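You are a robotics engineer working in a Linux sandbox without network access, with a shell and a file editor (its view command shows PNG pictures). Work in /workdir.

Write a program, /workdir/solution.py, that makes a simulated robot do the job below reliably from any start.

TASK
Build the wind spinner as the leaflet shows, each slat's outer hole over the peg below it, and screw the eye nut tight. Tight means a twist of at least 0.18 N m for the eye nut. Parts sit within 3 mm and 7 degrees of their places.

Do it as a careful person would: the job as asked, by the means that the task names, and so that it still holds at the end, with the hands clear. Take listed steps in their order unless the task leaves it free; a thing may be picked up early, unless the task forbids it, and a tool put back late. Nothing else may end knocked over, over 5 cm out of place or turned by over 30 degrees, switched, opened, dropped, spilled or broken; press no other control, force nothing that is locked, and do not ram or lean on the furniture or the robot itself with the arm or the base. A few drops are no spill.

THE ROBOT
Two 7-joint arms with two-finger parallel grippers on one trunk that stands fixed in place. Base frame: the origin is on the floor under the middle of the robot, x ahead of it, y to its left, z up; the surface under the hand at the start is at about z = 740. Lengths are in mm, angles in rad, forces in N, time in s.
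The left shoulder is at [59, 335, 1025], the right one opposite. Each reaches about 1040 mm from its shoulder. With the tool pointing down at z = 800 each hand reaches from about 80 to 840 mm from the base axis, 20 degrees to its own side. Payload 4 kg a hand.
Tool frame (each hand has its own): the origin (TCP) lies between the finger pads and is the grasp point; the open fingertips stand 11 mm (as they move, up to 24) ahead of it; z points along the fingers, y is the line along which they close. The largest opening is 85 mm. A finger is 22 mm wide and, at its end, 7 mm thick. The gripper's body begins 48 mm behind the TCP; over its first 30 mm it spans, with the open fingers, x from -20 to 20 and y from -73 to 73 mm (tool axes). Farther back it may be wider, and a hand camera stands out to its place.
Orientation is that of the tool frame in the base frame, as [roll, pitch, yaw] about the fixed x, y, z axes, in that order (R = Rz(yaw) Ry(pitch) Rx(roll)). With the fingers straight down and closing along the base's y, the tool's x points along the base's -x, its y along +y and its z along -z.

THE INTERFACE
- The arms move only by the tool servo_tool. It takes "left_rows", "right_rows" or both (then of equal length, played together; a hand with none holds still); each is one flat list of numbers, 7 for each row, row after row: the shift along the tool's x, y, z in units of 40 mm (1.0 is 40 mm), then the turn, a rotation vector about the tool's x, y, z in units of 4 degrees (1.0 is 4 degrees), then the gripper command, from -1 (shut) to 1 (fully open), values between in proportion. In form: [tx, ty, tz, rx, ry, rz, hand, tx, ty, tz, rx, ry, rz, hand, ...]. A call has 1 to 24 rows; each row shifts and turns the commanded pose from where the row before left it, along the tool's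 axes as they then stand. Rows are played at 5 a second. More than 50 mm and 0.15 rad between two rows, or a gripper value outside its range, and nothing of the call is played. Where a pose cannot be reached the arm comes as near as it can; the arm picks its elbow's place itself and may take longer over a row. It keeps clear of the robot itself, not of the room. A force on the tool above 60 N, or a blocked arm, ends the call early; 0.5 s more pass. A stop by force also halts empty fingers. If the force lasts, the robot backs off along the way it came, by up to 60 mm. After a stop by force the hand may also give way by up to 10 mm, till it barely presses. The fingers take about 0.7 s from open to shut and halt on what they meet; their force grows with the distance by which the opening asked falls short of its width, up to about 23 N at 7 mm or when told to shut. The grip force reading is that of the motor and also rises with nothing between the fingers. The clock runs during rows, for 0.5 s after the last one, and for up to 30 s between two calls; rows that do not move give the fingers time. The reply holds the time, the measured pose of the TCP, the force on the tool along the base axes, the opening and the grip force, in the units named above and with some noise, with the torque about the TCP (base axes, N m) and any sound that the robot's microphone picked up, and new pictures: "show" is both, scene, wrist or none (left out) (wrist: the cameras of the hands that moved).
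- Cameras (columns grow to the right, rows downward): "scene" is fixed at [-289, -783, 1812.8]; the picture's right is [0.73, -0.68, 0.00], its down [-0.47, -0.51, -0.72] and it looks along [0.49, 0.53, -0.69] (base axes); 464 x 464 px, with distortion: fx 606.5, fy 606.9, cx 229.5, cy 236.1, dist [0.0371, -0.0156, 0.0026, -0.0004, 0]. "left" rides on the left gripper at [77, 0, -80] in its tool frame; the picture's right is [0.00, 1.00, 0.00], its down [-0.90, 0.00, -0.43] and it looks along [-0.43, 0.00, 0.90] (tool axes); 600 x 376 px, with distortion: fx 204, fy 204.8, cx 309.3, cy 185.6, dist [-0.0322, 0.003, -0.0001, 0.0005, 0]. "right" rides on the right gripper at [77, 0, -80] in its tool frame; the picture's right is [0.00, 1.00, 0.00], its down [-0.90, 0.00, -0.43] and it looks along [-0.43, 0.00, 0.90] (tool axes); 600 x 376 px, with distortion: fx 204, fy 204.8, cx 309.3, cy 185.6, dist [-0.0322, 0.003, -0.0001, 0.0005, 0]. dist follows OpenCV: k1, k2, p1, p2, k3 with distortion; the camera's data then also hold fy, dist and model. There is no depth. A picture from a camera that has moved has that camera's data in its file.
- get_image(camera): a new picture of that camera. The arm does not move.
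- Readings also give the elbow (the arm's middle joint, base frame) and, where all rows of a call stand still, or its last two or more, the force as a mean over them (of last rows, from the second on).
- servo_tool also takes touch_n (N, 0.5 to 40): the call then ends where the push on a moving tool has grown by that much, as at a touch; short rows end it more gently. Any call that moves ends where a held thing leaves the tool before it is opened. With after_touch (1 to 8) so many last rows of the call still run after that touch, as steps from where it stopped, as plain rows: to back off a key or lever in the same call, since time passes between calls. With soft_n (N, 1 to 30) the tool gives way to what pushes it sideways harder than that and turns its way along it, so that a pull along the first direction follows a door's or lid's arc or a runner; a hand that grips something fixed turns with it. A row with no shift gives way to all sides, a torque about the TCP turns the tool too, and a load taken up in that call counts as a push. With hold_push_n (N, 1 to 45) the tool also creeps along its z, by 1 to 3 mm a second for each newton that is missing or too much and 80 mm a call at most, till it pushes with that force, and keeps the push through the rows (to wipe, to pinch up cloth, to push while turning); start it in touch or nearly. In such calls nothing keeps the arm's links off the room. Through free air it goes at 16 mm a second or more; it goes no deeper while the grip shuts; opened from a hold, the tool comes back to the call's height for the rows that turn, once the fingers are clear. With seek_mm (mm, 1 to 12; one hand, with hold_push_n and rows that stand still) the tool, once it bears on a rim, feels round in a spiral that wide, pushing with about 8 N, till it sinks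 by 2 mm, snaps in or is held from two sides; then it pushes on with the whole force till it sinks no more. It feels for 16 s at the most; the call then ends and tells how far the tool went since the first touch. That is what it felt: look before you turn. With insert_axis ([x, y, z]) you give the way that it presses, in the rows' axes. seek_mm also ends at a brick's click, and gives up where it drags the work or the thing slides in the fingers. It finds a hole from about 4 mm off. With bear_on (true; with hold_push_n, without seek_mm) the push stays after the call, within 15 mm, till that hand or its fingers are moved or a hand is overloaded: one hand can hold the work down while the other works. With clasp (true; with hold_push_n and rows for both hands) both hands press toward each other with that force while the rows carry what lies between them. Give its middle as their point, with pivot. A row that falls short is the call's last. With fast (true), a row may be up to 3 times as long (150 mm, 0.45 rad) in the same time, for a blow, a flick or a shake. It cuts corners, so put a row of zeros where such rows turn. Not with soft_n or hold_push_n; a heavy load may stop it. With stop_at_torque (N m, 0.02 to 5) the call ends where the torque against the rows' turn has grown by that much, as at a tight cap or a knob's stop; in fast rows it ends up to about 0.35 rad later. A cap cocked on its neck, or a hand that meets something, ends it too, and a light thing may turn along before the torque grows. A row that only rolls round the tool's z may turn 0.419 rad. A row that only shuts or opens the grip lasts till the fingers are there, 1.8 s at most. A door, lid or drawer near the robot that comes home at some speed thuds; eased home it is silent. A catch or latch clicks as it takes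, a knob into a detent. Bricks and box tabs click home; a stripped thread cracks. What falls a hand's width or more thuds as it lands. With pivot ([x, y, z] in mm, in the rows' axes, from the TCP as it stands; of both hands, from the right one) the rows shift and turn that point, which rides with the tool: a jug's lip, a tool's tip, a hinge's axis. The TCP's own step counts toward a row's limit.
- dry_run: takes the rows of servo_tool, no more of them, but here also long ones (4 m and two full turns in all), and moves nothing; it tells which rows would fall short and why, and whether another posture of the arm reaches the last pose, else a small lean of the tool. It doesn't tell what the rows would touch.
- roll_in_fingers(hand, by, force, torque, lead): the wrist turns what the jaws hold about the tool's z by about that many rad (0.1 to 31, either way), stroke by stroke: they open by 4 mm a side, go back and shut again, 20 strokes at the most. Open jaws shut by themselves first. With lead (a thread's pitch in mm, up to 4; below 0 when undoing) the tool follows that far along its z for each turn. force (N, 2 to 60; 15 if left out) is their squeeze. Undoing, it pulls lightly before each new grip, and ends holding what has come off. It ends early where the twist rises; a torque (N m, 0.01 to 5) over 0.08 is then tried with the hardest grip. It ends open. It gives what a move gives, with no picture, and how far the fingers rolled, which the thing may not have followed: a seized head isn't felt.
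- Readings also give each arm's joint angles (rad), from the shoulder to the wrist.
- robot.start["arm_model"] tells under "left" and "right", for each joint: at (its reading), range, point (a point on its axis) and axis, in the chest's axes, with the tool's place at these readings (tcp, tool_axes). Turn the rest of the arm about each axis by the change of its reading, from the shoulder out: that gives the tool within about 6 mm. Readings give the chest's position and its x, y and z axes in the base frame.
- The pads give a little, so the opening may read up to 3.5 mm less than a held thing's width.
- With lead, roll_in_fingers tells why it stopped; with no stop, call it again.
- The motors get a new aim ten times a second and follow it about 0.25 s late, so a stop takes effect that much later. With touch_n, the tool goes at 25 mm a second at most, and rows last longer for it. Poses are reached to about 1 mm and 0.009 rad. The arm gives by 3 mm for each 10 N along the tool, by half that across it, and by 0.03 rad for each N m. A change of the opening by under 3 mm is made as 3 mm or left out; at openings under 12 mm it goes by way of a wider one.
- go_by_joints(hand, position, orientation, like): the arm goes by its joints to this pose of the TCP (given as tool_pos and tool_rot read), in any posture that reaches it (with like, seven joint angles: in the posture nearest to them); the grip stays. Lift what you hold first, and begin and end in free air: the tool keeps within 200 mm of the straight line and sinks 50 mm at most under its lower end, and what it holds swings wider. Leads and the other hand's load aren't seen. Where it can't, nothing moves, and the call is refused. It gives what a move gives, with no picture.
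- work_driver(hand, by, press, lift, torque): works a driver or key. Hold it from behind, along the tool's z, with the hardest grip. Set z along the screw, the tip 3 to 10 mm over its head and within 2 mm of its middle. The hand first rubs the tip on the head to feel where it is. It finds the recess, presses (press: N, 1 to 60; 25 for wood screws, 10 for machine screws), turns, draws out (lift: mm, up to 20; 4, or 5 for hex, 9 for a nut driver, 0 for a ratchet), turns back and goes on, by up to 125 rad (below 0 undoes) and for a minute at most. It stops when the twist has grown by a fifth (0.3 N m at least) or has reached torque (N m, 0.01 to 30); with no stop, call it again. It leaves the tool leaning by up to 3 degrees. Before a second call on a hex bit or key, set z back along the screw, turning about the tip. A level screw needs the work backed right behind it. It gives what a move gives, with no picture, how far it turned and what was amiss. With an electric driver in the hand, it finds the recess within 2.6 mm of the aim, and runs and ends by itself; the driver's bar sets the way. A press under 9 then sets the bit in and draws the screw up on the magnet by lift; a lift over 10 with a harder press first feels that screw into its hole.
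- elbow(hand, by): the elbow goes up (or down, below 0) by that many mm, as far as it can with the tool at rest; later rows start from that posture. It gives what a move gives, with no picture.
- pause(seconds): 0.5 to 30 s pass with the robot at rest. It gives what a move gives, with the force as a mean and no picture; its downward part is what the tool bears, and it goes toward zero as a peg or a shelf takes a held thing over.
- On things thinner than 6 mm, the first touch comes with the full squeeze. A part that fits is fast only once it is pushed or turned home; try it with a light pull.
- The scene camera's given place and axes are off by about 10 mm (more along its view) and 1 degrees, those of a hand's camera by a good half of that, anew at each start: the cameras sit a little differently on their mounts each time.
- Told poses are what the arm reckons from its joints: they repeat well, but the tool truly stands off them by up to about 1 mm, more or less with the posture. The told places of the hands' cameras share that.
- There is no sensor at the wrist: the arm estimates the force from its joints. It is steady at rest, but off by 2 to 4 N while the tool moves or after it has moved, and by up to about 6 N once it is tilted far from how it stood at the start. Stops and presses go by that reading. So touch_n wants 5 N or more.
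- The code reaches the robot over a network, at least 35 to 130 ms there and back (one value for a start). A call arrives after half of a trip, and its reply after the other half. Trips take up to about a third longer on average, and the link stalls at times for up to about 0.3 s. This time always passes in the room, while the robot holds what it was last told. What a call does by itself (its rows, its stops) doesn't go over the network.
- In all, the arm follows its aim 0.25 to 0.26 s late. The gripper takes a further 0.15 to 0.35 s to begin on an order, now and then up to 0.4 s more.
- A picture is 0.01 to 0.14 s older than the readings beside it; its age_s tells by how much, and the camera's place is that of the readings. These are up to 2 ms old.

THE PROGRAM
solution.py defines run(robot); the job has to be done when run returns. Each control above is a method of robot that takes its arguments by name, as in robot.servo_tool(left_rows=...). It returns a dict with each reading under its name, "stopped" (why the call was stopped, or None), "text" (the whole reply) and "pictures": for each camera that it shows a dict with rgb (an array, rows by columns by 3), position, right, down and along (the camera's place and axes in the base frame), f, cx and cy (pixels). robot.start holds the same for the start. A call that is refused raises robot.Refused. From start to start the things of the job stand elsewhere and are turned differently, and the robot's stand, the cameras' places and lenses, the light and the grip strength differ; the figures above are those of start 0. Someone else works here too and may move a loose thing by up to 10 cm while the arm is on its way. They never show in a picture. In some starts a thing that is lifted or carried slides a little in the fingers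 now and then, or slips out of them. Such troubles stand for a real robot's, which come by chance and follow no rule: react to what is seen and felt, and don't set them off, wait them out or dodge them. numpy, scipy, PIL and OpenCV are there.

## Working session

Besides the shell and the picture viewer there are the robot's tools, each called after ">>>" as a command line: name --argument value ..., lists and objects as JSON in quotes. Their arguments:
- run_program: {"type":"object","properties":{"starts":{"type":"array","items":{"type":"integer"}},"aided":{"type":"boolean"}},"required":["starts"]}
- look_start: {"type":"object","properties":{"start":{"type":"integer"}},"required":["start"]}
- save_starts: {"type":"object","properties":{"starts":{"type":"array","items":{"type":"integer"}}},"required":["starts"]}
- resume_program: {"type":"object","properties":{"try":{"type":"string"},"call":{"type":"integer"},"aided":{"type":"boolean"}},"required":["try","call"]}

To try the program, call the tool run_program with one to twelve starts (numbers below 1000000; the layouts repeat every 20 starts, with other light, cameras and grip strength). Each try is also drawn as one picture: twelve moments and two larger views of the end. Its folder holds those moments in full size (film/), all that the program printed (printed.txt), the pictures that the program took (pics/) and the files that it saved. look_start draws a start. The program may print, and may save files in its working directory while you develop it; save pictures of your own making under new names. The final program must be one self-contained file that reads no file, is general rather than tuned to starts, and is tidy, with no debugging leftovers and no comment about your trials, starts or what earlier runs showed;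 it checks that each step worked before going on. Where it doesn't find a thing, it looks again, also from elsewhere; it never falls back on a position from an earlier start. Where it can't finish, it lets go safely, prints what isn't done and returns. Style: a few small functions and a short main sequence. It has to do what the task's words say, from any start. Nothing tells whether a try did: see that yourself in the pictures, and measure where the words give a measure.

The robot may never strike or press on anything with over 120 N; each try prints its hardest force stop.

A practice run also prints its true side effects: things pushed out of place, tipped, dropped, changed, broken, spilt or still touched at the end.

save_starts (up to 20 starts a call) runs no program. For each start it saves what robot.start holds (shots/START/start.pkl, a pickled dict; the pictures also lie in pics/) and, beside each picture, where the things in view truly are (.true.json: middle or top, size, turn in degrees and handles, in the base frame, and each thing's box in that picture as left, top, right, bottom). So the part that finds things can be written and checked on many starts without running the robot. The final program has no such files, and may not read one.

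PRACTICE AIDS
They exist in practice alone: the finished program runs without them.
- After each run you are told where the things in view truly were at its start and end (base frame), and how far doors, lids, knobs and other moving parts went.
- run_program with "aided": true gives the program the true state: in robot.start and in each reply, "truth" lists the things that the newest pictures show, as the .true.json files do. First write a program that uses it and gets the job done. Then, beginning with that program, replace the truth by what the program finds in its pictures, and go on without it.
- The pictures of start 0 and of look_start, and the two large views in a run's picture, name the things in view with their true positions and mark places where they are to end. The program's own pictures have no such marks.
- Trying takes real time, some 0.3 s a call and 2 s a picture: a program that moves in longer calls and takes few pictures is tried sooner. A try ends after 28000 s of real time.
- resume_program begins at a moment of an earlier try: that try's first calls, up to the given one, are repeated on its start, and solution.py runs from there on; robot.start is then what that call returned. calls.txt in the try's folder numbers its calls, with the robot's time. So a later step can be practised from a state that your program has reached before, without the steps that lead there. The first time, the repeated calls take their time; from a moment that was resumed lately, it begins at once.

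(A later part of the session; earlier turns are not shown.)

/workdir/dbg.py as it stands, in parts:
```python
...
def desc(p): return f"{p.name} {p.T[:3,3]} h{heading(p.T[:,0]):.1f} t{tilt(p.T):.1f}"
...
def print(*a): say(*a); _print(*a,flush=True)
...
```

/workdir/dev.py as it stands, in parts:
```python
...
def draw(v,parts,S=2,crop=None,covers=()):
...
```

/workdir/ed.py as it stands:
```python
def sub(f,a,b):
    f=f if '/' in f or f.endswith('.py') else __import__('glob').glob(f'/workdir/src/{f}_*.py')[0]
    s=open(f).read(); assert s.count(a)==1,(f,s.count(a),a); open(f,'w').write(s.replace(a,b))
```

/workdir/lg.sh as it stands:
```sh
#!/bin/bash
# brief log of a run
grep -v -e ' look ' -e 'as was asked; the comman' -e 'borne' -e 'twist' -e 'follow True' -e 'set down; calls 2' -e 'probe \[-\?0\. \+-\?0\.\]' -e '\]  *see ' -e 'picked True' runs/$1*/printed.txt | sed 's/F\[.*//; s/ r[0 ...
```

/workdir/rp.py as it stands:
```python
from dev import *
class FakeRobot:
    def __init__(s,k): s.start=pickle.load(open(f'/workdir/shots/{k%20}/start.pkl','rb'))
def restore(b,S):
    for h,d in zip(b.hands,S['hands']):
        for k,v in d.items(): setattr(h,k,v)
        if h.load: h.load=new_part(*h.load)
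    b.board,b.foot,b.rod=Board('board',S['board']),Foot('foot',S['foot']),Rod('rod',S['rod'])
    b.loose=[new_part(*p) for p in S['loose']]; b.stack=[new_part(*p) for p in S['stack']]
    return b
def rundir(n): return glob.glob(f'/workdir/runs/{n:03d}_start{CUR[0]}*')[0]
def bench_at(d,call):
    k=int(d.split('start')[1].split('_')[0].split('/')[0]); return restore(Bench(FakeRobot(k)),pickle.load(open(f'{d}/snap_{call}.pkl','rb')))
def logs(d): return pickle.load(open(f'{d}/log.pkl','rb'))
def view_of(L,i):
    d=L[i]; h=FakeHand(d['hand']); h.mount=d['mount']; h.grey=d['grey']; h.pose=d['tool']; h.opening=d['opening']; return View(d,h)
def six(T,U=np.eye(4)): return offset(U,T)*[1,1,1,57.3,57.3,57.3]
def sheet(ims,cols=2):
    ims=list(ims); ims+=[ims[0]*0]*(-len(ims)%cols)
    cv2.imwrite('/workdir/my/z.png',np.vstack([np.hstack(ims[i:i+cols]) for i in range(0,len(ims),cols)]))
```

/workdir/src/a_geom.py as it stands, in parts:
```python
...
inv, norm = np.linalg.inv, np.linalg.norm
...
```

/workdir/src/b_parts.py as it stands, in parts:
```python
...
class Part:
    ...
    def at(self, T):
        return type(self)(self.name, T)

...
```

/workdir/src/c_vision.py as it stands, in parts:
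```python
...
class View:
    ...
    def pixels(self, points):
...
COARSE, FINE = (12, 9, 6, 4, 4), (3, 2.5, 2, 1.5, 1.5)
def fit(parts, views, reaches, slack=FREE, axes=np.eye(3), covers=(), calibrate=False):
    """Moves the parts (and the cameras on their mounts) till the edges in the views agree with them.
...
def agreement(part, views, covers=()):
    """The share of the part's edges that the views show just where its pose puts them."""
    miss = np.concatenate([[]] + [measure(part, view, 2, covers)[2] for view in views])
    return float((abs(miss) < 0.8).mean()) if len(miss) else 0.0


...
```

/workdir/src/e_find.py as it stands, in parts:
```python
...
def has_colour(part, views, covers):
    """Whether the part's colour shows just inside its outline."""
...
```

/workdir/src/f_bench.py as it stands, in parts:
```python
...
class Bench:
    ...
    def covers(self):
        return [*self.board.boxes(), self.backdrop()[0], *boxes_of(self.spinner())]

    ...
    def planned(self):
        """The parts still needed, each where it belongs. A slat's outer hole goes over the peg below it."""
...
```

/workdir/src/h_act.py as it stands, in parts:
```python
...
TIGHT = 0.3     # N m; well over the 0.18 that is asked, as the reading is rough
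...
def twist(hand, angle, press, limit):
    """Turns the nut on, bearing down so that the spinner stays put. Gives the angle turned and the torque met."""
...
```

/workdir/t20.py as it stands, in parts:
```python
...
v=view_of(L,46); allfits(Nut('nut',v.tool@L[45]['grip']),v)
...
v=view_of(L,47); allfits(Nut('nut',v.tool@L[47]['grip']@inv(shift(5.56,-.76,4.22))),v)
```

>>> run_program --starts '[72,73,79,63,44,48,49,51,54,55]'

```text
start 72: the program ran to its end; ended at 1626 s after 680 calls; force stops 0; side effects: none; picture: runs/034_start72/film.png
truly, at the start (base frame, mm): spinner rod middle [486.0, 169.0, 845.0], turned 145.0 degrees; blue slat middle [603.0, 441.0, 761.0], turned -100.0 degrees; green slat middle [357.0, -267.0, 765.0], turned -86.0 degrees; yellow slat middle [383.0, 269.0, 765.0], turned 10.0 degrees; orange slat middle [539.0, -246.0, 765.0], turned -90.0 degrees; red slat middle [489.0, 328.0, 765.0], turned -91.0 degrees; red slat middle [431.0, -263.0, 765.0], turned -92.0 degrees; orange slat middle [533.0, 408.0, 765.0], turned 92.0 degrees; yellow slat middle [618.0, -301.0, 765.0], turned -87.0 degrees; green slat middle [631.0, 271.0, 765.0], turned -1.0 degrees; blue slat middle [480.0, -216.0, 765.0], turned -90.0 degrees; pine bead middle [603.0, 223.0, 764.0], turned -90.0 degrees; eye nut middle [433.0, -39.0, 764.0], turned 157.0 degrees; grey work board middle [481.0, 24.0, 747.0], turned -90.0 degrees; wind spinner leaflet middle [748.0, 20.0, 873.0], turned -90.0 degrees
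truly, at the end (base frame, mm): spinner rod middle [487.0, 163.0, 845.0], turned 135.0 degrees; blue slat middle [487.0, 163.0, 787.0], turned 135.0 degrees; green slat middle [487.0, 163.0, 891.0], turned -66.0 degrees; yellow slat middle [487.0, 162.0, 813.0], turned 174.0 degrees; orange slat middle [487.0, 163.0, 865.0], turned -106.0 degrees; red slat middle [487.0, 163.0, 839.0], turned -145.0 degrees; red slat middle [487.0, 163.0, 852.0], turned 54.0 degrees; orange slat middle [487.0, 163.0, 826.0], turned 15.0 degrees; yellow slat middle [487.0, 163.0, 878.0], turned 94.0 degrees; green slat middle [487.0, 162.0, 800.0], turned -25.0 degrees; blue slat middle [487.0, 163.0, 904.0], turned 134.0 degrees; pine bead middle [487.0, 163.0, 916.0], turned -164.0 degrees; eye nut middle [487.0, 163.0, 947.0], turned -97.0 degrees
Trying again: the green part is not where it was.
Trying again: the part has slipped out of the fingers.
The wind spinner is built and its eye nut is tight.

start 73: the program ran to its end; ended at 1250 s after 564 calls; force stops 0; side effects: none; picture: runs/034_start73/film.png
truly, at the start (base frame, mm): spinner rod middle [411.0, 112.0, 845.0], turned -149.0 degrees; blue slat middle [518.0, 305.0, 765.0], turned 12.0 degrees; green slat middle [256.0, -288.0, 765.0], turned -94.0 degrees; yellow slat middle [330.0, 294.0, 765.0], turned 92.0 degrees; orange slat middle [446.0, -250.0, 765.0], turned -90.0 degrees; red slat middle [386.0, 280.0, 765.0], turned 90.0 degrees; red slat middle [326.0, -240.0, 765.0], turned -90.0 degrees; orange slat middle [266.0, 290.0, 765.0], turned -90.0 degrees; yellow slat middle [506.0, -230.0, 765.0], turned 90.0 degrees; green slat middle [459.0, 409.0, 765.0], turned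 95.0 degrees; blue slat middle [389.0, -205.0, 765.0], turned 71.0 degrees; pine bead middle [506.0, 220.0, 764.0], turned -90.0 degrees; eye nut middle [255.0, 36.0, 764.0], turned 118.0 degrees; grey work board middle [386.0, 20.0, 747.0], turned -90.0 degrees; wind spinner leaflet middle [648.0, 20.0, 873.0], turned -90.0 degrees
truly, at the end (base frame, mm): spinner rod middle [412.0, 113.0, 845.0], turned -151.0 degrees; blue slat middle [412.0, 112.0, 787.0], turned -151.0 degrees; green slat middle [412.0, 113.0, 891.0], turned 9.0 degrees; yellow slat middle [412.0, 113.0, 813.0], turned -111.0 degrees; orange slat middle [411.0, 113.0, 865.0], turned -31.0 degrees; red slat middle [412.0, 113.0, 839.0], turned -71.0 degrees; red slat middle [412.0, 113.0, 852.0], turned 129.0 degrees; orange slat middle [412.0, 113.0, 826.0], turned 89.0 degrees; yellow slat middle [412.0, 112.0, 878.0], turned 169.0 degrees; green slat middle [412.0, 113.0, 800.0], turned 49.0 degrees; blue slat middle [412.0, 113.0, 904.0], turned -151.0 degrees; pine bead middle [412.0, 113.0, 916.0], turned -164.0 degrees; eye nut middle [412.0, 113.0, 947.0], turned 72.0 degrees
Trying again: the part has slipped out of the fingers.
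The wind spinner is built and its eye nut is tight.

start 79: the program ran to its end; ended at 1640 s after 674 calls; force stops 0; side effects: none; picture: runs/034_start79/film.png
truly, at the start (base frame, mm): spinner rod middle [377.0, 93.0, 845.0], turned 46.0 degrees; blue slat middle [544.0, 329.0, 765.0], turned -173.0 degrees; green slat middle [297.0, -225.0, 765.0], turned -62.0 degrees; yellow slat middle [375.0, 420.0, 765.0], turned 91.0 degrees; orange slat middle [496.0, -200.0, 765.0], turned -90.0 degrees; red slat middle [443.0, 398.0, 765.0], turned 84.0 degrees; red slat middle [376.0, -190.0, 765.0], turned -90.0 degrees; orange slat middle [316.0, 340.0, 765.0], turned -90.0 degrees; yellow slat middle [568.0, -220.0, 765.0], turned -95.0 degrees; green slat middle [616.0, 424.0, 756.0], turned 93.0 degrees; blue slat middle [436.0, -170.0, 765.0], turned -90.0 degrees; pine bead middle [556.0, 270.0, 764.0], turned -90.0 degrees; eye nut middle [452.0, -61.0, 764.0], turned 162.0 degrees; grey work board middle [436.0, 70.0, 747.0], turned -90.0 degrees; wind spinner leaflet middle [698.0, 70.0, 873.0], turned -90.0 degrees
truly, at the end (base frame, mm): spinner rod middle [385.0, 90.0, 845.0], turned 26.0 degrees; blue slat middle [386.0, 90.0, 904.0], turned 27.0 degrees; green slat middle [385.0, 89.0, 800.0], turned -133.0 degrees; yellow slat middle [386.0, 89.0, 813.0], turned 67.0 degrees; orange slat middle [385.0, 89.0, 865.0], turned 147.0 degrees; red slat middle [386.0, 89.0, 852.0], turned -53.0 degrees; red slat middle [386.0, 89.0, 839.0], turned 107.0 degrees; orange slat middle [386.0, 89.0, 826.0], turned -92.0 degrees; yellow slat middle [386.0, 89.0, 878.0], turned -13.0 degrees; green slat middle [386.0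, 90.0, 891.0], turned -173.0 degrees; blue slat middle [386.0, 90.0, 787.0], turned 26.0 degrees; pine bead middle [386.0, 90.0, 916.0], turned -42.0 degrees; eye nut middle [385.0, 90.0, 947.0], turned 156.0 degrees
Trying again: the part does not sink to its place.
The wind spinner is built and its eye nut is tight.

start 63: the program ran to its end; ended at 1126 s after 546 calls; force stops 0; side effects: none; picture: runs/034_start63/film.png
truly, at the start (base frame, mm): spinner rod middle [399.0, 192.0, 845.0], turned -173.0 degrees; blue slat middle [460.0, 432.0, 765.0], turned 47.0 degrees; green slat middle [266.0, -190.0, 765.0], turned 90.0 degrees; yellow slat middle [386.0, 315.0, 765.0], turned 127.0 degrees; orange slat middle [441.0, -173.0, 765.0], turned 84.0 degrees; red slat middle [566.0, 435.0, 750.0], turned -84.0 degrees; red slat middle [326.0, -190.0, 765.0], turned -90.0 degrees; orange slat middle [250.0, 287.0, 765.0], turned 81.0 degrees; yellow slat middle [506.0, -180.0, 765.0], turned 90.0 degrees; green slat middle [290.0, 430.0, 765.0], turned -163.0 degrees; blue slat middle [386.0, -170.0, 765.0], turned -90.0 degrees; pine bead middle [506.0, 270.0, 764.0], turned -90.0 degrees; eye nut middle [222.0, 158.0, 757.0], turned -76.0 degrees; grey work board middle [386.0, 70.0, 747.0], turned -90.0 degrees; wind spinner leaflet middle [648.0, 70.0, 873.0], turned -90.0 degrees
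truly, at the end (base frame, mm): spinner rod middle [402.0, 194.0, 845.0], turned 170.0 degrees; blue slat middle [402.0, 194.0, 787.0], turned 171.0 degrees; green slat middle [402.0, 193.0, 891.0], turned -31.0 degrees; yellow slat middle [402.0, 194.0, 813.0], turned -150.0 degrees; orange slat middle [402.0, 193.0, 865.0], turned -71.0 degrees; red slat middle [402.0, 194.0, 839.0], turned -110.0 degrees; red slat middle [402.0, 194.0, 852.0], turned 90.0 degrees; orange slat middle [401.0, 194.0, 826.0], turned 50.0 degrees; yellow slat middle [402.0, 193.0, 878.0], turned 129.0 degrees; green slat middle [402.0, 194.0, 800.0], turned 10.0 degrees; blue slat middle [402.0, 194.0, 904.0], turned 169.0 degrees; pine bead middle [402.0, 194.0, 916.0], turned 53.0 degrees; eye nut middle [402.0, 194.0, 947.0], turned -71.0 degrees
The wind spinner is built and its eye nut is tight.

start 44: the program ran to its end; ended at 1291 s after 584 calls; force stops 0; side effects: none; picture: runs/034_start44/film.png
truly, at the start (base frame, mm): spinner rod middle [427.0, 16.0, 845.0], turned 5.0 degrees; blue slat middle [474.0, 376.0, 764.0], turned -145.0 degrees; green slat middle [316.0, -290.0, 765.0], turned 90.0 degrees; yellow slat middle [384.0, 245.0, 765.0], turned -117.0 degrees; orange slat middle [496.0, -300.0, 765.0], turned -90.0 degrees; red slat middle [602.0, 316.0, 764.0], turned 70.0 degrees; red slat middle [376.0, -290.0, 765.0], turned -90.0 degrees; orange slat middle [316.0, 240.0, 765.0], turned -90.0 degrees; yellow slat middle [556.0, -280.0, 765.0], turned 90.0 degrees; green slat middle [496.0, 210.0, 765.0], turned -90.0 degrees; blue slat middle [428.0, -353.0, 765.0], turned 97.0 degrees; pine bead middle [556.0, 170.0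, 764.0], turned -90.0 degrees; eye nut middle [335.0, 32.0, 764.0], turned 169.0 degrees; grey work board middle [436.0, -30.0, 747.0], turned -90.0 degrees; wind spinner leaflet middle [698.0, -30.0, 873.0], turned -90.0 degrees
truly, at the end (base frame, mm): spinner rod middle [430.0, 17.0, 845.0], turned 12.0 degrees; blue slat middle [431.0, 17.0, 787.0], turned 13.0 degrees; green slat middle [431.0, 16.0, 891.0], turned 173.0 degrees; yellow slat middle [431.0, 16.0, 813.0], turned 53.0 degrees; orange slat middle [431.0, 16.0, 865.0], turned 133.0 degrees; red slat middle [431.0, 16.0, 852.0], turned -67.0 degrees; red slat middle [430.0, 17.0, 839.0], turned 93.0 degrees; orange slat middle [431.0, 16.0, 826.0], turned -107.0 degrees; yellow slat middle [431.0, 16.0, 878.0], turned -27.0 degrees; green slat middle [431.0, 16.0, 800.0], turned -147.0 degrees; blue slat middle [431.0, 16.0, 904.0], turned 13.0 degrees; pine bead middle [430.0, 16.0, 916.0], turned 109.0 degrees; eye nut middle [430.0, 17.0, 947.0], turned -124.0 degrees
Trying again: the nut part is not where it was.
The wind spinner is built and its eye nut is tight.

start 48: the program ran to its end; ended at 1098 s after 480 calls; force stops 0; side effects: none; picture: runs/034_start48/film.png
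truly, at the start (base frame, mm): spinner rod middle [408.0, 119.0, 845.0], turned 81.0 degrees; blue slat middle [511.0, 443.0, 765.0], turned 139.0 degrees; green slat middle [266.0, -190.0, 765.0], turned 90.0 degrees; yellow slat middle [349.0, 464.0, 765.0], turned 177.0 degrees; orange slat middle [446.0, -200.0, 765.0], turned -90.0 degrees; red slat middle [334.0, 291.0, 765.0], turned 98.0 degrees; red slat middle [326.0, -190.0, 765.0], turned -90.0 degrees; orange slat middle [266.0, 340.0, 765.0], turned -90.0 degrees; yellow slat middle [496.0, -208.0, 765.0], turned -86.0 degrees; green slat middle [446.0, 310.0, 765.0], turned -90.0 degrees; blue slat middle [380.0, -197.0, 765.0], turned 93.0 degrees; pine bead middle [506.0, 270.0, 764.0], turned -90.0 degrees; eye nut middle [502.0, 23.0, 764.0], turned -74.0 degrees; grey work board middle [386.0, 70.0, 747.0], turned -90.0 degrees; wind spinner leaflet middle [648.0, 70.0, 873.0], turned -90.0 degrees
truly, at the end (base frame, mm): spinner rod middle [410.0, 120.0, 845.0], turned 80.0 degrees; blue slat middle [410.0, 120.0, 904.0], turned 80.0 degrees; green slat middle [410.0, 120.0, 891.0], turned -120.0 degrees; yellow slat middle [410.0, 120.0, 878.0], turned 40.0 degrees; orange slat middle [410.0, 119.0, 865.0], turned -160.0 degrees; red slat middle [410.0, 119.0, 839.0], turned 160.0 degrees; red slat middle [410.0, 119.0, 852.0], turned 0.0 degrees; orange slat middle [410.0, 119.0, 826.0], turned -40.0 degrees; yellow slat middle [410.0, 119.0, 813.0], turned 120.0 degrees; green slat middle [410.0, 119.0, 800.0], turned -80.0 degrees; blue slat middle [410.0, 119.0, 787.0], turned 80.0 degrees; pine bead middle [410.0, 120.0, 916.0], turned -168.0 degrees; eye nut middle [410.0, 120.0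, 947.0], turned 10.0 degrees
The wind spinner is built and its eye nut is tight.

start 49: the program ran to its end; ended at 1221 s after 525 calls; force stops 1, the hardest at 60 N; side effects: none; picture: runs/034_start49/film.png
truly, at the start (base frame, mm): spinner rod middle [458.0, -29.0, 845.0], turned 116.0 degrees; blue slat middle [633.0, 173.0, 765.0], turned 179.0 degrees; green slat middle [366.0, -340.0, 765.0], turned 90.0 degrees; yellow slat middle [429.0, 316.0, 765.0], turned -96.0 degrees; orange slat middle [546.0, -350.0, 765.0], turned -90.0 degrees; red slat middle [486.0, 180.0, 765.0], turned 90.0 degrees; red slat middle [426.0, -340.0, 765.0], turned -90.0 degrees; orange slat middle [386.0, 150.0, 765.0], turned 57.0 degrees; yellow slat middle [606.0, -330.0, 765.0], turned 90.0 degrees; green slat middle [531.0, 288.0, 765.0], turned 91.0 degrees; blue slat middle [479.0, -343.0, 765.0], turned 96.0 degrees; pine bead middle [606.0, 120.0, 764.0], turned -90.0 degrees; eye nut middle [322.0, -160.0, 757.0], turned -71.0 degrees; grey work board middle [486.0, -80.0, 747.0], turned -90.0 degrees; wind spinner leaflet middle [748.0, -80.0, 873.0], turned -90.0 degrees
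truly, at the end (base frame, mm): spinner rod middle [458.0, -29.0, 845.0], turned 117.0 degrees; blue slat middle [458.0, -29.0, 787.0], turned 116.0 degrees; green slat middle [458.0, -29.0, 800.0], turned -44.0 degrees; yellow slat middle [458.0, -29.0, 878.0], turned 76.0 degrees; orange slat middle [458.0, -29.0, 865.0], turned -124.0 degrees; red slat middle [458.0, -29.0, 839.0], turned -163.0 degrees; red slat middle [458.0, -29.0, 852.0], turned 36.0 degrees; orange slat middle [458.0, -29.0, 826.0], turned -4.0 degrees; yellow slat middle [458.0, -29.0, 813.0], turned 156.0 degrees; green slat middle [458.0, -29.0, 891.0], turned -84.0 degrees; blue slat middle [457.0, -29.0, 904.0], turned 117.0 degrees; pine bead middle [458.0, -29.0, 916.0], turned 47.0 degrees; eye nut middle [458.0, -29.0, 947.0], turned 160.0 degrees; scrap tray middle [508.0, 810.0, 752.0], turned -90.0 degrees
Trying again: the nut part is not where it was.
The wind spinner is built and its eye nut is tight.

start 51: the program ran to its end; ended at 1475 s after 614 calls; force stops 0; side effects: none; picture: runs/034_start51/film.png
truly, at the start (base frame, mm): spinner rod middle [397.0, 135.0, 845.0], turned 75.0 degrees; blue slat middle [558.0, 374.0, 761.0], turned 178.0 degrees; green slat middle [249.0, -179.0, 765.0], turned -84.0 degrees; yellow slat middle [319.0, 307.0, 765.0], turned -90.0 degrees; orange slat middle [442.0, -212.0, 765.0], turned -90.0 degrees; red slat middle [379.0, 317.0, 765.0], turned 90.0 degrees; red slat middle [322.0, -203.0, 765.0], turned -90.0 degrees; orange slat middle [259.0, 327.0, 765.0], turned -90.0 degrees; yellow slat middle [502.0, -192.0, 765.0], turned 90.0 degrees; green slat middle [439.0, 298.0, 765.0], turned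 -90.0 degrees; blue slat middle [381.0, -183.0, 765.0], turned -90.0 degrees; pine bead middle [499.0, 258.0, 764.0], turned -90.0 degrees; eye nut middle [266.0, 115.0, 764.0], turned 5.0 degrees; grey work board middle [380.0, 57.0, 747.0], turned -90.0 degrees; wind spinner leaflet middle [648.0, 70.0, 873.0], turned -90.0 degrees
truly, at the end (base frame, mm): spinner rod middle [398.0, 135.0, 845.0], turned 75.0 degrees; blue slat middle [398.0, 135.0, 787.0], turned 75.0 degrees; green slat middle [398.0, 135.0, 891.0], turned -124.0 degrees; yellow slat middle [398.0, 135.0, 813.0], turned 115.0 degrees; orange slat middle [398.0, 135.0, 865.0], turned -164.0 degrees; red slat middle [398.0, 135.0, 839.0], turned 156.0 degrees; red slat middle [398.0, 135.0, 852.0], turned -5.0 degrees; orange slat middle [398.0, 135.0, 826.0], turned -45.0 degrees; yellow slat middle [398.0, 135.0, 878.0], turned 36.0 degrees; green slat middle [398.0, 135.0, 800.0], turned -85.0 degrees; blue slat middle [398.0, 135.0, 904.0], turned 75.0 degrees; pine bead middle [398.0, 135.0, 916.0], turned 17.0 degrees; eye nut middle [398.0, 135.0, 947.0], turned -101.0 degrees
Trying again: the blue part is not where it was.
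Trying again: the part has slipped out of the fingers.
Trying again: the part has slipped out of the fingers.
The wind spinner is built and its eye nut is tight.

start 54: the program ran to its end; ended at 1074 s after 517 calls; force stops 0; side effects: none; picture: runs/034_start54/film.png
truly, at the start (base frame, mm): spinner rod middle [410.0, 20.0, 845.0], turned 11.0 degrees; blue slat middle [559.0, 405.0, 759.0], turned -82.0 degrees; green slat middle [316.0, -290.0, 765.0], turned 90.0 degrees; yellow slat middle [376.0, 220.0, 765.0], turned -90.0 degrees; orange slat middle [532.0, -387.0, 765.0], turned -179.0 degrees; red slat middle [436.0, 230.0, 765.0], turned 90.0 degrees; red slat middle [376.0, -290.0, 765.0], turned -90.0 degrees; orange slat middle [319.0, 318.0, 765.0], turned -93.0 degrees; yellow slat middle [556.0, -280.0, 765.0], turned 90.0 degrees; green slat middle [521.0, 268.0, 765.0], turned -97.0 degrees; blue slat middle [436.0, -270.0, 765.0], turned -90.0 degrees; pine bead middle [556.0, 170.0, 764.0], turned -90.0 degrees; eye nut middle [488.0, 109.0, 764.0], turned -130.0 degrees; wind spinner leaflet middle [698.0, -30.0, 873.0], turned -90.0 degrees; grey work board middle [436.0, -30.0, 747.0], turned -90.0 degrees
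truly, at the end (base frame, mm): spinner rod middle [419.0, 20.0, 845.0], turned -4.0 degrees; blue slat middle [419.0, 19.0, 904.0], turned -5.0 degrees; green slat middle [418.0, 19.0, 891.0], turned 155.0 degrees; yellow slat middle [419.0, 20.0, 813.0], turned 35.0 degrees; orange slat middle [419.0, 20.0, 865.0], turned 115.0 degrees; red slat middle [419.0, 20.0, 839.0], turned 75.0 degrees; red slat middle [419.0, 20.0, 852.0], turned -85.0 degrees; orange slat middle [419.0, 20.0, 826.0], turned -125.0 degrees; yellow slat middle [419.0, 20.0, 878.0], turned -45.0 degrees; green slat middle [419.0, 19.0, 800.0], turned -165.0 degrees; blue slat middle [419.0, 19.0, 787.0], turned -4.0 degrees; pine bead middle [419.0, 20.0, 916.0], turned -77.0 degrees; eye nut middle [419.0, 20.0, 947.0], turned -172.0 degrees
The wind spinner is built and its eye nut is tight.

start 55: the program ran to its end; ended at 1133 s after 499 calls; force stops 0; side effects: none; picture: runs/034_start55/film.png
truly, at the start (base frame, mm): spinner rod middle [344.0, -55.0, 845.0], turned -7.0 degrees; blue slat middle [534.0, 340.0, 765.0], turned 83.0 degrees; green slat middle [266.0, -290.0, 765.0], turned 90.0 degrees; yellow slat middle [326.0, 220.0, 765.0], turned -90.0 degrees; orange slat middle [446.0, -300.0, 765.0], turned -90.0 degrees; red slat middle [386.0, 230.0, 765.0], turned 90.0 degrees; red slat middle [326.0, -290.0, 765.0], turned -90.0 degrees; orange slat middle [266.0, 240.0, 765.0], turned -90.0 degrees; yellow slat middle [513.0, -377.0, 765.0], turned -108.0 degrees; green slat middle [452.0, 339.0, 765.0], turned -81.0 degrees; blue slat middle [386.0, -270.0, 765.0], turned -90.0 degrees; pine bead middle [506.0, 170.0, 764.0], turned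 -90.0 degrees; eye nut middle [222.0, 58.0, 757.0], turned -111.0 degrees; wind spinner leaflet middle [648.0, -30.0, 873.0], turned -90.0 degrees; grey work board middle [386.0, -30.0, 747.0], turned -90.0 degrees
truly, at the end (base frame, mm): spinner rod middle [348.0, -51.0, 845.0], turned -22.0 degrees; blue slat middle [348.0, -51.0, 904.0], turned -22.0 degrees; green slat middle [349.0, -51.0, 800.0], turned 177.0 degrees; yellow slat middle [349.0, -51.0, 813.0], turned 18.0 degrees; orange slat middle [348.0, -51.0, 826.0], turned -142.0 degrees; red slat middle [349.0, -51.0, 852.0], turned -103.0 degrees; red slat middle [349.0, -51.0, 839.0], turned 57.0 degrees; orange slat middle [348.0, -51.0, 865.0], turned 97.0 degrees; yellow slat middle [348.0, -51.0, 878.0], turned -63.0 degrees; green slat middle [348.0, -51.0, 891.0], turned 137.0 degrees; blue slat middle [349.0, -51.0, 787.0], turned -22.0 degrees; pine bead middle [348.0, -51.0, 916.0], turned 88.0 degrees; eye nut middle [348.0, -51.0, 947.0], turned -152.0 degrees
The wind spinner is built and its eye nut is tight.
```

```bash
cd /workdir; sed -i 's/printed.txt/say.txt/' lg.sh; grep -n 'stopped:' runs/034_start49/say.txt | cut -c1-220; grep -n -B3 -A3 '60 N\|above 60\|over 60\|too large\|limit' runs/034_start49/trace.txt | cut -c1-260 | head -20; for s in 79 63 54 55 49; do echo == $s; grep -e twist -e borne runs/034_start$s/say.txt | sed 's/^\[[^]]*\] *//; s/ [lr] p\[.*F/ F/; s/M\[.*//' | paste - - | tail -8 | cut -c1-110; done
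```

```text
154:[486 1138s r2445]   stopped: servo_tool stopped in row 5 (right hand): the force on the tool passed its limit at 60 N (the readings are from after the stop); the commanded pose is now the measured one
161:[503 1181s r2831]   stopped: servo_tool stopped in row 21 (right hand): the torque grew by the amount asked; the commanded pose is now the measured one
166:[515 1201s r2905]   stopped: servo_tool stopped in row 6 (right hand): the torque grew by the amount asked; the commanded pose is now the measured one
169:[521 1208s r2928]   stopped: servo_tool stopped in row 6 (right hand): the torque grew by the amount asked; the commanded pose is now the measured one
487-   not arrived: miss [ 2.49  0.91  3.86  0.11 -0.66 -0.43]
488-484 1136.1 servo r n1  p[458.  -28.  964.7] r[179.8  -0.1 149.2] F[-0.1 -0.6 -2.3] M[ 0.12 -0.1  -0.14] op46.0 gf0.1 q[ 0.27  0.6  -0.63  1.42  0.36  1.23  1.67] 
489-485 1137.6 servo r n1  p[458.2 -27.7 964.6] r[179.8  -0.1 149.2] F[ 0.6  1.  -2.1] M[ 0.07 -0.15 -0.1 ] op6.8 gf38.1 q[ 0.27  0.6  -0.63  1.42  0.36  1.23  1.67] 
490:486 1139.2 servo r n24 {'hold_push_n': np.float64(35.0), 'stop_at_torque': 0.3} p[458.  -27.6 962.4] r[179.9   0.3 148.9] F[ 1.7  0.3 -1.1] M[-0.03  0.22 -0.05] op6.8 gf37.8 q[ 0.28  0.6  -0.63  1.43  0.36  1.23  1.65] stopped in row 5 (right hand): the fo
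491-   not arrived: miss [  -0.51   -0.99    2.16    0.46   -0.11 -179.52]
492-487 1140.0 servo r n1  p[458.  -27.7 962.3] r[179.8   0.4 148.9] F[1.6 0.1 1.2] M[-0.05  0.26 -0.03] op6.8 gf37.8 q[ 0.28  0.6  -0.63  1.43  0.36  1.23  1.65] 
493-488 1141.4 servo r n1  p[458.1 -27.5 961.2] r[179.9   0.3 148.9] F[ 1.1 -0.7 -1.2] M[0.2  0.19 0.  ] op46.0 gf0.1 q[ 0.28  0.6  -0.63  1.43  0.36  1.23  1.65] 
== 79
twist 157 35 0.3 -> 157 -0.13 F[ 0.6  0.  -5.7] 	borne -0.1
twist 179 35 0.3 -> 179 0.08 F[ 1.1 -1.6 -0.2] 	borne 0.17
twist 180 35 0.3 -> 27 inf F[-1.8  2.1  0.6] 	borne inf
twist 12 35 0.45 -> 12 0.25 F[-0.1  1.9 -0.9] 	borne 0.32
twist 12 35 0.45 -> 12 0.25 F[-1.2  0.5  0.4] 	borne 0.18
twist 133 35 0.3 -> 3 inf F[-3.   1.2  1. ] 	borne inf
twist 12 35 0.45 -> 11 inf F[-3.4 -0.3  1.4] 	borne inf
twist 12 35 0.45 -> 10 inf F[-1.  -0.2  0.2] 	borne inf
== 63
twist 180 35 0.3 -> 62 inf F[-4.6  1.   0.5] 	borne inf
twist 12 35 0.45 -> 12 0.22 F[-1.8 -1.6 -4.3] 	borne 0.14
twist 111 35 0.3 -> 17 inf F[-4.6 -0.8  1.8] 	borne inf
twist 12 35 0.45 -> 12 0.23 F[-0.4 -1.2 -6.1] 	borne 0.19
twist 12 35 0.45 -> 12 0.23 F[-1.5 -2.  -3.4] 	borne 0.27
twist 12 35 0.45 -> 12 0.31 F[ 0.3 -0.9 -4.4] 	borne 0.28
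twist 12 35 0.45 -> 3 inf F[-4.3  0.9  1.1] 	borne inf
twist 12 35 0.45 -> 10 inf F[-0.6 -1.5  1.6] 	borne inf
== 54
twist 180 35 0.3 -> 180 0.3 F[-0.9 -3.2  0.4] 	borne 0.09
twist 180 35 0.3 -> 180 0.2 F[ 0.4 -2.7  3.4] 	borne -0.09
twist 180 35 0.3 -> 180 0.41 F[ 0.  -3.5  4.4] 	borne 0.17
twist 180 35 0.3 -> 14 inf F[-1.1  1.   1.5] 	borne inf
twist 12 35 0.45 -> 12 0.29 F[ 2.6 -0.1  5.8] 	borne -0.02
twist 156 35 0.3 -> 2 inf F[-0.5  1.6  0.9] 	borne inf
twist 12 35 0.45 -> 3 inf F[-1.2  1.3  0.9] 	borne inf
twist 12 35 0.45 -> 12 0.7 F[ 2.2 -2.3  5.7] 	borne 0.31
== 55
twist 180 35 0.3 -> 180 0.06 F[-1.   3.1  0.7] 	borne 0.09
twist 180 35 0.3 -> 180 -0.07 F[1.9 1.7 0.9] 	borne -0.08
twist 180 35 0.3 -> 180 -0.04 F[-1.2  1.9  3.1] 	borne 0.11
twist 180 35 0.3 -> 180 -0.05 F[1.3 1.4 0.7] 	borne -0.02
twist 180 35 0.3 -> 180 -0.01 F[ 0.8  3.2 -0.1] 	borne -0.05
twist 180 35 0.3 -> 90 inf F[ 0.9 -0.1  0. ] 	borne inf
twist 12 35 0.45 -> 12 0.3 F[ 0.3  5.7 -0.9] 	borne 0.31
twist 12 35 0.45 -> 12 0.46 F[2.3 6.2 0.2] 	borne 0.53
== 49
twist 180 35 0.3 -> 180 0.04 F[2.8 0.7 6.1] 	borne 0.05
twist 180 35 0.3 -> 0 -0.05 F[1.6 0.1 1.2] 	borne -0.05
twist 180 35 0.3 -> 180 0.05 F[1.  1.8 4.1] 	borne 0.03
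twist 180 35 0.3 -> 180 0.12 F[3.9 0.7 5.6] 	borne 0.04
twist 180 35 0.3 -> 147 inf F[-1.8  0.   0.7] 	borne inf
twist 12 35 0.45 -> 12 0.28 F[-0.2 -1.8  6. ] 	borne 0.21
twist 12 35 0.45 -> 8 inf F[-3.  -1.   2.1] 	borne inf
twist 12 35 0.45 -> 2 inf F[-0.3 -0.2  0.7] 	borne inf
```

```bash
cd /workdir; for s in 79 63; do grep -A1 hold_push runs/034_start$s/trace.txt | grep -v -e '^--' | sed 's/np.float64//g; s/q\[[^]]*\]//; s/stopped in/ST/' | cut -c1-190 | tail -16; done; grep -B2 -A3 hold_push runs/034_start49/trace.txt | grep -v -e '^--' -e 'not arr' | sed 's/np.float64//g; s/q\[[^]]*\]//; s/stopped in/ST/' | cut -c1-170 | sed -n 40,62p
```

```text
630 1559.3 servo l n22 {'hold_push_n': (35.0), 'stop_at_torque': 0.3} p[380.4  91.8 961.9] r[-179.8    0.2 -129.8] F[-4.2  5.1 36.4] M[ 0.23  0.49 -0.13] op6.9 gf31.0  
   not arrived: miss [-0.84  0.59  4.69  0.    0.27 -0.22]
636 1580.0 servo l n24 {'hold_push_n': (35.0), 'stop_at_torque': 0.3} p[380.9  91.5 961.3] r[ 180.     0.4 -128.7] F[-2.9  4.6 35. ] M[0.1  0.12 0.08] op6.9 gf30.6  
   not arrived: miss [-1.34  0.89  4.85 -0.3   0.27 -0.3 ]
642 1592.9 servo l n24 {'hold_push_n': (35.0), 'stop_at_torque': 0.3} p[379.7  92.5 961.4] r[-179.9    0.    24. ] F[ 0.3  0.6 -0.2] M[ 0.14 -0.01  0.06] op6.9 gf30.8  ST row 8 (left hand): 
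   not arrived: miss [  -0.14   -0.11    4.25   -0.08    0.1  -152.7 ]
647 1599.7 servo l n6 {'hold_push_n': (35.0), 'stop_at_torque': 0.44999999999999996} p[382.   92.1 961.3] r[180.   -0.4  12.9] F[-5.4  8.4 35.6] M[0.23 0.22 0.25] op7.3 gf30.7  
   not arrived: miss [-2.44  0.29  4.28 -0.05  0.4  -0.77]
653 1607.2 servo l n6 {'hold_push_n': (35.0), 'stop_at_torque': 0.44999999999999996} p[380.4  92.  961.4] r[-180.    -0.3    1.3] F[-4.6  3.3 34.3] M[0.01 0.39 0.25] op7.3 gf30.9  
   not arrived: miss [-0.84  0.39  4.14 -0.04  0.29 -0.83]
659 1615.6 servo l n20 {'hold_push_n': (35.0), 'stop_at_torque': 0.3} p[379.5  93.6 961.3] r[-179.9   -0.2   -3. ] F[-2.5  1.2  1.7] M[ 0.25 -0.39  0.04] op6.9 gf30.9  ST row 6 (left hand): 
   not arrived: miss [   0.06   -1.21    4.21    0.22    0.21 -129.2 ]
665 1623.6 servo l n6 {'hold_push_n': (35.0), 'stop_at_torque': 0.44999999999999996} p[383.4  90.4 961.5] r[180.   -0.3 -13.9] F[-0.7  0.4 -1.3] M[0.13 0.02 0.04] op6.9 gf30.3  ST row 6 (lef
   not arrived: miss [-3.84  1.99  4.    0.05  0.28 -1.06]
670 1630.2 servo l n6 {'hold_push_n': (35.0), 'stop_at_torque': 0.44999999999999996} p[382.6  91.9 961.2] r[-179.9   -0.5  -24.1] F[-1.4 -0.2  0.9] M[ 0.19 -0.1   0.07] op6.9 gf30.4  ST row 
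   not arrived: miss [-3.04  0.49  4.27  0.11  0.45 -1.8 ]
502 1067.5 servo l n24 {'hold_push_n': (35.0), 'stop_at_torque': 0.3} p[399.5 194.2 963.9] r[179.9  -0.4   6. ] F[-4.2  1.4  3.4] M[ 0.33 -0.41 -0.05] op6.8 gf42.7  ST row 13 (left hand): th
   not arrived: miss [  -0.2    -0.49    0.09    0.45    0.2  -117.64]
508 1074.3 servo l n6 {'hold_push_n': (35.0), 'stop_at_torque': 0.44999999999999996} p[399.7 193.9 963.9] r[179.9  -0.1  -5.5] F[-8.5  4.9 32.1] M[0.51 0.02 0.22] op6.8 gf43.1  
509 1075.8 servo l n1  p[399.5 193.3 964. ] r[-179.9    0.    -5.5] F[-1.8 -1.6 -4.3] M[ 0.46 -0.71  0.18] op6.8 gf43.4  
513 1082.8 servo l n18 {'hold_push_n': (35.0), 'stop_at_torque': 0.3} p[399.  193.5 965.1] r[179.9   0.1 -22.9] F[-4.1 -0.1  2.8] M[ 0.17 -0.32  0.12] op6.8 gf42.9  ST row 7 (left hand): the
   not arrived: miss [  0.3    0.21  -1.11  -0.09  -0.14 -93.79]
518 1089.2 servo l n6 {'hold_push_n': (35.0), 'stop_at_torque': 0.44999999999999996} p[401.2 194.3 964.5] r[-179.7   -0.4  -34.4] F[-8.4  2.7 34.2] M[0.14 0.02 0.23] op7.1 gf43.0  
519 1089.9 servo l n1  p[400.5 194.8 964.3] r[-179.8   -0.3  -34.7] F[-0.4 -1.2 -6.1] M[ 0.09 -0.44  0.16] op6.8 gf42.8  
524 1096.3 servo l n6 {'hold_push_n': (35.0), 'stop_at_torque': 0.44999999999999996} p[402.3 194.3 963.4] r[-179.7   -0.3  -46. ] F[-2.6  3.7 34.8] M[ 0.58 -0.02  0.23] op7.1 gf42.3  
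525 1097.8 servo l n1  p[399.2 194.1 963.9] r[179.6   0.2 -46.9] F[-1.5 -2.  -3.4] M[ 0.24 -0.2   0.01] op6.8 gf42.7  
530 1105.2 servo l n6 {'hold_push_n': (35.0), 'stop_at_torque': 0.44999999999999996} p[402.  194.2 964.1] r[-179.8   -0.1  -58.1] F[-4.5  2.1 32.8] M[ 0.59 -0.15  0.31] op7.1 gf43.2  
531 1105.9 servo l n1  p[400.2 194.2 964.3] r[180.    0.  -58.6] F[ 0.3 -0.9 -4.4] M[ 0.18 -0.4   0.06] op7.1 gf42.7  
536 1112.3 servo l n6 {'hold_push_n': (35.0), 'stop_at_torque': 0.44999999999999996} p[399.4 194.6 964.1] r[-179.8   -0.1  -61.6] F[-4.  1.  1.] M[ 0.16 -0.17 -0.07] op6.8 gf42.4  ST row 6 (
   not arrived: miss [-0.1  -0.89 -0.11  0.02  0.23 -9.02]
542 1119.3 servo l n6 {'hold_push_n': (35.0), 'stop_at_torque': 0.44999999999999996} p[402.4 192.6 963.5] r[-179.7   -0.5  -71.2] F[-0.4 -1.6  1.4] M[ 0.36  0.06 -0.09] op7.1 gf42.8  ST row 
   not arrived: miss [-3.1   1.11  0.49  0.39  0.46 -2.38]
464 1075.9 servo r n1  p[460.1 -28.7 963.9] r[-179.8   -0.2  -29.7] F[ 1.5  0.6 -0.1] M[0.02 0.22 0.04] op46.0 gf0.0  
465 1081.3 servo r n24  p[454.6 -27.7 961.8] r[-179.7   -0.4  150.5] F[ 0.5 -0.7  1.2] M[ 0.2  -0.01 -0.01] op46.0 gf0.0  
466 1082.3 servo r n1  p[457.4 -29.  966.8] r[179.8   0.1 150.3] F[-0.4 -0.8  0.3] M[ 0.27 -0.08 -0.08] op46.0 gf0.0  
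467 1083.8 servo r n1  p[458.  -28.3 966.8] r[179.8   0.  150.3] F[0.6 0.7 0.1] M[ 0.35 -0.19 -0.1 ] op6.8 gf37.8  
468 1093.2 servo r n24 {'hold_push_n': (35.0), 'stop_at_torque': 0.3} p[459.3 -27.8 963.3] r[-179.6   -0.3  -29.5] F[-4.  -3.7 32.9] M[-0.12  0.34  0.08] op6.8 gf38.0  
469 1093.9 servo r n1  p[459.1 -28.  963.4] r[-179.8   -0.2  -30. ] F[1.3 0.4 4.9] M[ 0.25  0.14 -0.01] op6.8 gf37.7  
470 1095.8 servo r n1  p[459.2 -28.  963.4] r[-179.8   -0.2  -30. ] F[-0.4 -1.1 -1.2] M[ 0.24  0.04 -0.01] op46.5 gf0.0  
471 1101.2 servo r n24  p[455.4 -29.5 961.2] r[-179.7   -0.1  149.9] F[0.5 0.  0.8] M[0.14 0.05 0.15] op46.5 gf0.0  
472 1101.9 servo r n1  p[457.8 -28.5 965.6] r[-179.7   -0.1  149.7] F[-0.2 -1.5 -0.7] M[ 0.32 -0.02  0.03] op46.5 gf0.1  
473 1103.6 servo r n1  p[458.1 -28.  965.4] r[179.9  -0.2 149.7] F[0.8 0.1 0.3] M[ 0.38 -0.04  0.07] op6.8 gf37.9  
474 1109.6 servo r n24 {'hold_push_n': (35.0), 'stop_at_torque': 0.3} p[459.5 -28.1 962.6] r[-179.6   -0.2  -30.2] F[-4.6 -4.  35.5] M[-0.29  0.18 -0.03] op6.8 gf37.7  
475 1110.4 servo r n1  p[459.4 -28.3 962.7] r[-179.9    0.   -30.2] F[1.7 0.4 4.3] M[ 0.01 -0.18  0.02] op6.8 gf37.9  
476 1112.4 servo r n1  p[459.4 -28.3 962.7] r[-179.9    0.   -30.2] F[ 0.  -1.  -0.4] M[ 0.18 -0.11 -0.02] op46.5 gf0.1  
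477 1117.8 servo r n24  p[456.  -28.8 962.5] r[-179.6   -0.2  150. ] F[ 1.4 -0.5  0.4] M[0.17 0.16 0.07] op46.5 gf0.0  
478 1118.6 servo r n1  p[457.1 -29.  964.4] r[-179.6   -0.2  149.9] F[ 0.1 -0.2  0.5] M[ 0.06 -0.05  0.  ] op46.5 gf0.0  
479 1120.2 servo r n1  p[457.1 -28.5 964.3] r[179.8  -0.3 149.9] F[1.3 1.4 0.2] M[ 0.24 -0.11  0.01] op6.8 gf38.4  
480 1127.1 servo r n24 {'hold_push_n': (35.0), 'stop_at_torque': 0.3} p[460.1 -28.4 962.1] r[-179.7   -0.3  -30.5] F[-1.2 -4.3 35.2] M[-0.18  0.33  0.04] op6.8 gf37.4  
481 1127.9 servo r n1  p[459.9 -28.7 962.2] r[-179.7   -0.2  -30.6] F[2.8 0.7 6.1] M[-0.07 -0.01 -0.01] op6.8 gf38.0  
482 1130.0 servo r n1  p[460.  -28.6 962.3] r[-179.8   -0.1  -30.6] F[ 0.2 -0.3 -0.4] M[ 0.15  0.   -0.01] op46.0 gf0.0  
483 1135.3 servo r n24  p[455.  -29.5 960.7] r[-179.6   -0.5  149.8] F[ 0.1 -0.5 -0.5] M[ 0.16  0.   -0.03] op46.0 gf0.1  
484 1136.1 servo r n1  p[458.  -28.  964.7] r[179.8  -0.1 149.2] F[-0.1 -0.6 -2.3] M[ 0.12 -0.1  -0.14] op46.0 gf0.1  
485 1137.6 servo r n1  p[458.2 -27.7 964.6] r[179.8  -0.1 149.2] F[ 0.6  1.  -2.1] M[ 0.07 -0.15 -0.1 ] op6.8 gf38.1  
486 1139.2 servo r n24 {'hold_push_n': (35.0), 'stop_at_torque': 0.3} p[458.  -27.6 962.4] r[179.9   0.3 148.9] F[ 1.7  0.3 -1.1] M[-0.03  0.22 -0.05] op6.8 gf37.8  ST ro
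```

```bash
cd /workdir; python - <<'E'
from ed import sub
sub('h',"TIGHT = 0.3     # N m; well over the 0.18 that is asked, as the reading is rough\n",
"SLACK, TIGHT = 0.1, 0.25    # N m, either side of the 0.18 that is asked, as the reading is rough\nTWIST, HARD_TWIST = 0.3, 0.45       # N m, at which a long and a short stroke end\n")
sub('h',"twist(hand, 170, 6, 1.5 * TIGHT)","twist(hand, 170, 6, HARD_TWIST)")
sub('h',"1.5 * TIGHT if borne else TIGHT)","HARD_TWIST if borne else TWIST)")
sub('h',"borne * (torque > 0.18)","borne * (torque > SLACK)")
E
for s in 72 73 79 44 49 51; do echo "=== $s"; ./lg.sh 034_start$s 150 | grep -B2 -e Trying | grep -v '^--'; done; ./lg.sh 034_start79 150 | grep -A12 'step 8' | head -24
```

```text
=== 72
[133 410s] == step 1 green
[133 410s]   pick green [359.65  63.15 754.  ] h-90.4 t0.0 right lean 35 w28 op44 r8.4
[137 431s] Trying again: the green part is not where it was.
[433 1050s]   stopped: go_by_joints stopped (right hand): the held thing left the tool; the commanded pose is now the measured one
[433 1050s]   TEXT ['heard: thud']
[433 1057s] Trying again: the part has slipped out of the fingers.
=== 73
[375 798s]   stopped: servo_tool stopped in row 2 (right hand): the held thing left the tool; the commanded pose is now the measured one
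[375 798s]   TEXT ['heard: thud']
[375 799s] Trying again: the part has slipped out of the fingers.
=== 79
[196 520s]   pick red [442.5  399.36 754.29] h-96.4 t0.0 left lean 25 w28 op44 r9.9
[214 559s]    on rod; probe [ 0. -0.] l p[387.6  85.1 953.8] 
[226 579s] Trying again: the part does not sink to its place.
=== 44
[398 845s]    inspect True NOT STACKED
[400 851s] == step 11 nut
[404 867s] Trying again: the nut part is not where it was.
=== 49
[388 864s]    inspect True NOT STACKED
[389 869s] == step 11 nut
[393 884s] Trying again: the nut part is not where it was.
=== 51
[31 93s] == step 0 blue
[31 93s]   pick blue [554.27 374.66 750.09] h-1.6 t15.0 left lean 35 w28 op44 r10.1
[35 149s] Trying again: the blue part is not where it was.
[199 512s]   stopped: go_by_joints stopped (left hand): the held thing left the tool; the commanded pose is now the measured one
[199 512s]   TEXT ['heard: thud']
[199 515s] Trying again: the part has slipped out of the fingers.
[404 984s]   stopped: go_by_joints stopped (right hand): the held thing left the tool; the commanded pose is now the measured one
[404 984s]   TEXT ['heard: thud']
[404 990s] Trying again: the part has slipped out of the fingers.
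[375 993s] == step 8 green
[375 993s]   pick green [615.52 425.3  739.29] h-89.9 t0.0 left lean 0 w6 op22 r6.3
[386 1029s]   lay down
[396 1044s]   laid green [434.88 233.14 754.29] h-135.1 t0.0
[396 1044s] == step 8 green
[396 1044s]   pick green [434.88 233.14 754.29] h-135.1 t0.0 left lean 0 w28 op44 r9.8
[414 1085s]    on rod; probe [1.4 0. ] l p[375.9  90.8 950.3] 
[417 1090s]    set down; calls 3 height -0.0 l p[376.3  90.4 905.6] 
[422 1095s] == step 9 blue
[422 1095s]   pick blue [543.73 330.16 754.29] h6.9 t0.0 left lean 0 w28 op44 r10.1
[444 1140s]    set down; calls 3 height 2.5 l p[378.3  92.5 921.7] 
[449 1146s] == step 10 bead
[449 1146s]   pick bead [555.76 271.3  754.29] h0.0 t0.0 left lean 0 w30 op46 r10.0
[471 1195s]    set down; calls 3 height 0.0 l p[377.9  91.5 932.8] 
[476 1201s] == step 11 nut
[476 1201s]   pick nut [445.46 -80.34 767.51] h161.1 t105.0 right lean 110 w23.5 op39.5 r6.0
[486 1221s]   hand over
```

```bash
cd /workdir; grep survey runs/034_start79/say.txt | cut -c1-250; grep -e survey -e 'pick blue' runs/034_start51/say.txt | head -4 | cut -c1-250;  grep -A4 'green part is not' runs/034_start72/say.txt | cut -c1-200; grep 'pick green' runs/034_start72/say.txt | cut -c1-100; cat > t29.py <<'E'
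from rp import *
ims=[]
for d,call,snap,name in (('runs/034_start44',404,400,'nut'),('runs/034_start49',393,389,'nut'),('runs/034_start51',35,31,'blue')):
    L=logs(d); b=bench_at(d,snap)
    i=max(i for i,l in enumerate(L) if l['call']<=call); v=view_of(L,i)
    old=min((p for p in b.loose if p.name==name),key=lambda p:norm(p.T[:3,3]-v.eye)); cov=b.covers()
    p=old.at(old.T); fit([p],[v],COARSE[2:]+FINE,(4,4,.5,.5,.5,4),covers=cov)
    print(i,desc(old),six(inv(old.T)@p.T),agreement(p,[v],cov),has_colour(p,[v],cov),agreement(old,[v],cov),six(inv(b.planned()[0].T)@old.T))
    c=v.pixels(p.T[None,:3,3])[0].astype(int); cr=(c[0]-70,max(c[1]-60,0),c[0]+70,max(c[1]-60,0)+120)
    ims+=[draw(v,[old],4,cr,cov),draw(v,[p],4,cr,cov)]
sheet(ims[::2]+ims[1::2],3)
E
python t29.py
```

```text
[62 231s r278] survey 12 of 12 foot [376.73  94.02 754.29] h-134.4 t0.0 ['green [609.1  424.36 748.22] h-87.0 t32.1', 'nut [445.56 -80.57 767.68] h161.6 t104.1']
[300 818s r984] survey 7 of 7 foot [377.59  92.5  754.29] h-134.9 t0.0 ['green [615.52 425.3  739.29] h-89.9 t0.0', 'nut [445.46 -80.34 767.51] h161.1 t105.0']
[31 93s r169] survey 12 of 12 foot [395.86 135.89 754.1 ] h-104.8 t0.0 ['blue [554.27 374.66 750.09] h-1.6 t15.0', 'nut [261.96 136.06 768.11] h6.8 t105.8']
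[31 93s r173]   pick blue [554.27 374.66 750.09] h-1.6 t15.0 left lean 35 w28 op44 r10.1
[69 243s r275] survey 12 of 12 foot [395.89 135.99 754.1 ] h-104.3 t0.0 ['blue [591.86 324.71 739.09] h12.5 t0.0', 'nut [262.63 136.34 768.54] h5.7 t105.5']
[69 243s r279]   pick blue [591.86 324.71 739.09] h12.5 t0.0 left lean 25 w6 op22 r5.9
[137 431s r436] Trying again: the green part is not where it was.
[170 520s r496]    inspect False NOT STACKED
[170 520s r496]    follow True rod moved [-0.55  0.54] rod-top [0.14 0.81] turn 0.4
[170 520s r498]    inspect False NOT STACKED
[170 520s r509] survey 11 of 11 foot [484.66 167.08 754.  ] h-34.4 t0.0 ['nut [423.19 -60.23 767.98] h156.0 t104.4']
[112 363s r377]   pick green [630.04 269.83 754.  ] h178.8 t0.0 left lean 0 w28 op44 r8.8
[133 410s r422]   pick green [359.65  63.15 754.  ] h-90.4 t0.0 right lean 35 w28 op44 r8.4
[170 520s r514]   pick green [350.64 -10.91 754.  ] h-86.8 t0.0 right lean 35 w28 op44 r7.9
[397 989s r1144]   pick green [ 355.83 -268.44  754.  ] h93.9 t0.0 right lean 0 w28 op44 r9.4
67 nut     [426.38  17.15 927.41] head  -120.2 tilt    0.3 [ 5.54  1.97 -0.01 -0.    0.01 -0.23] 0.373134328358209 True 0.5671641791044776 [ 0.19 -1.22  3.56 -0.06 -0.28 13.11]
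67 nut     [457.3  -28.5  928.86] head   -20.1 tilt    1.5 [ 5.16  0.67  0.01 -0.1   0.03  0.3 ] 0.4166666666666667 True 0.5211267605633803 [ 1.05  0.75  4.86  1.46 -0.25  4.54]
14 blue    [554.27 374.66 750.09] head    -1.6 tilt   15.0 [ 3.53  0.05  0.99 -0.27  0.06  0.94] 0.09195402298850575 False 0.0 [-271.27   92.27  -26.    -13.12   11.18  102.44]
```

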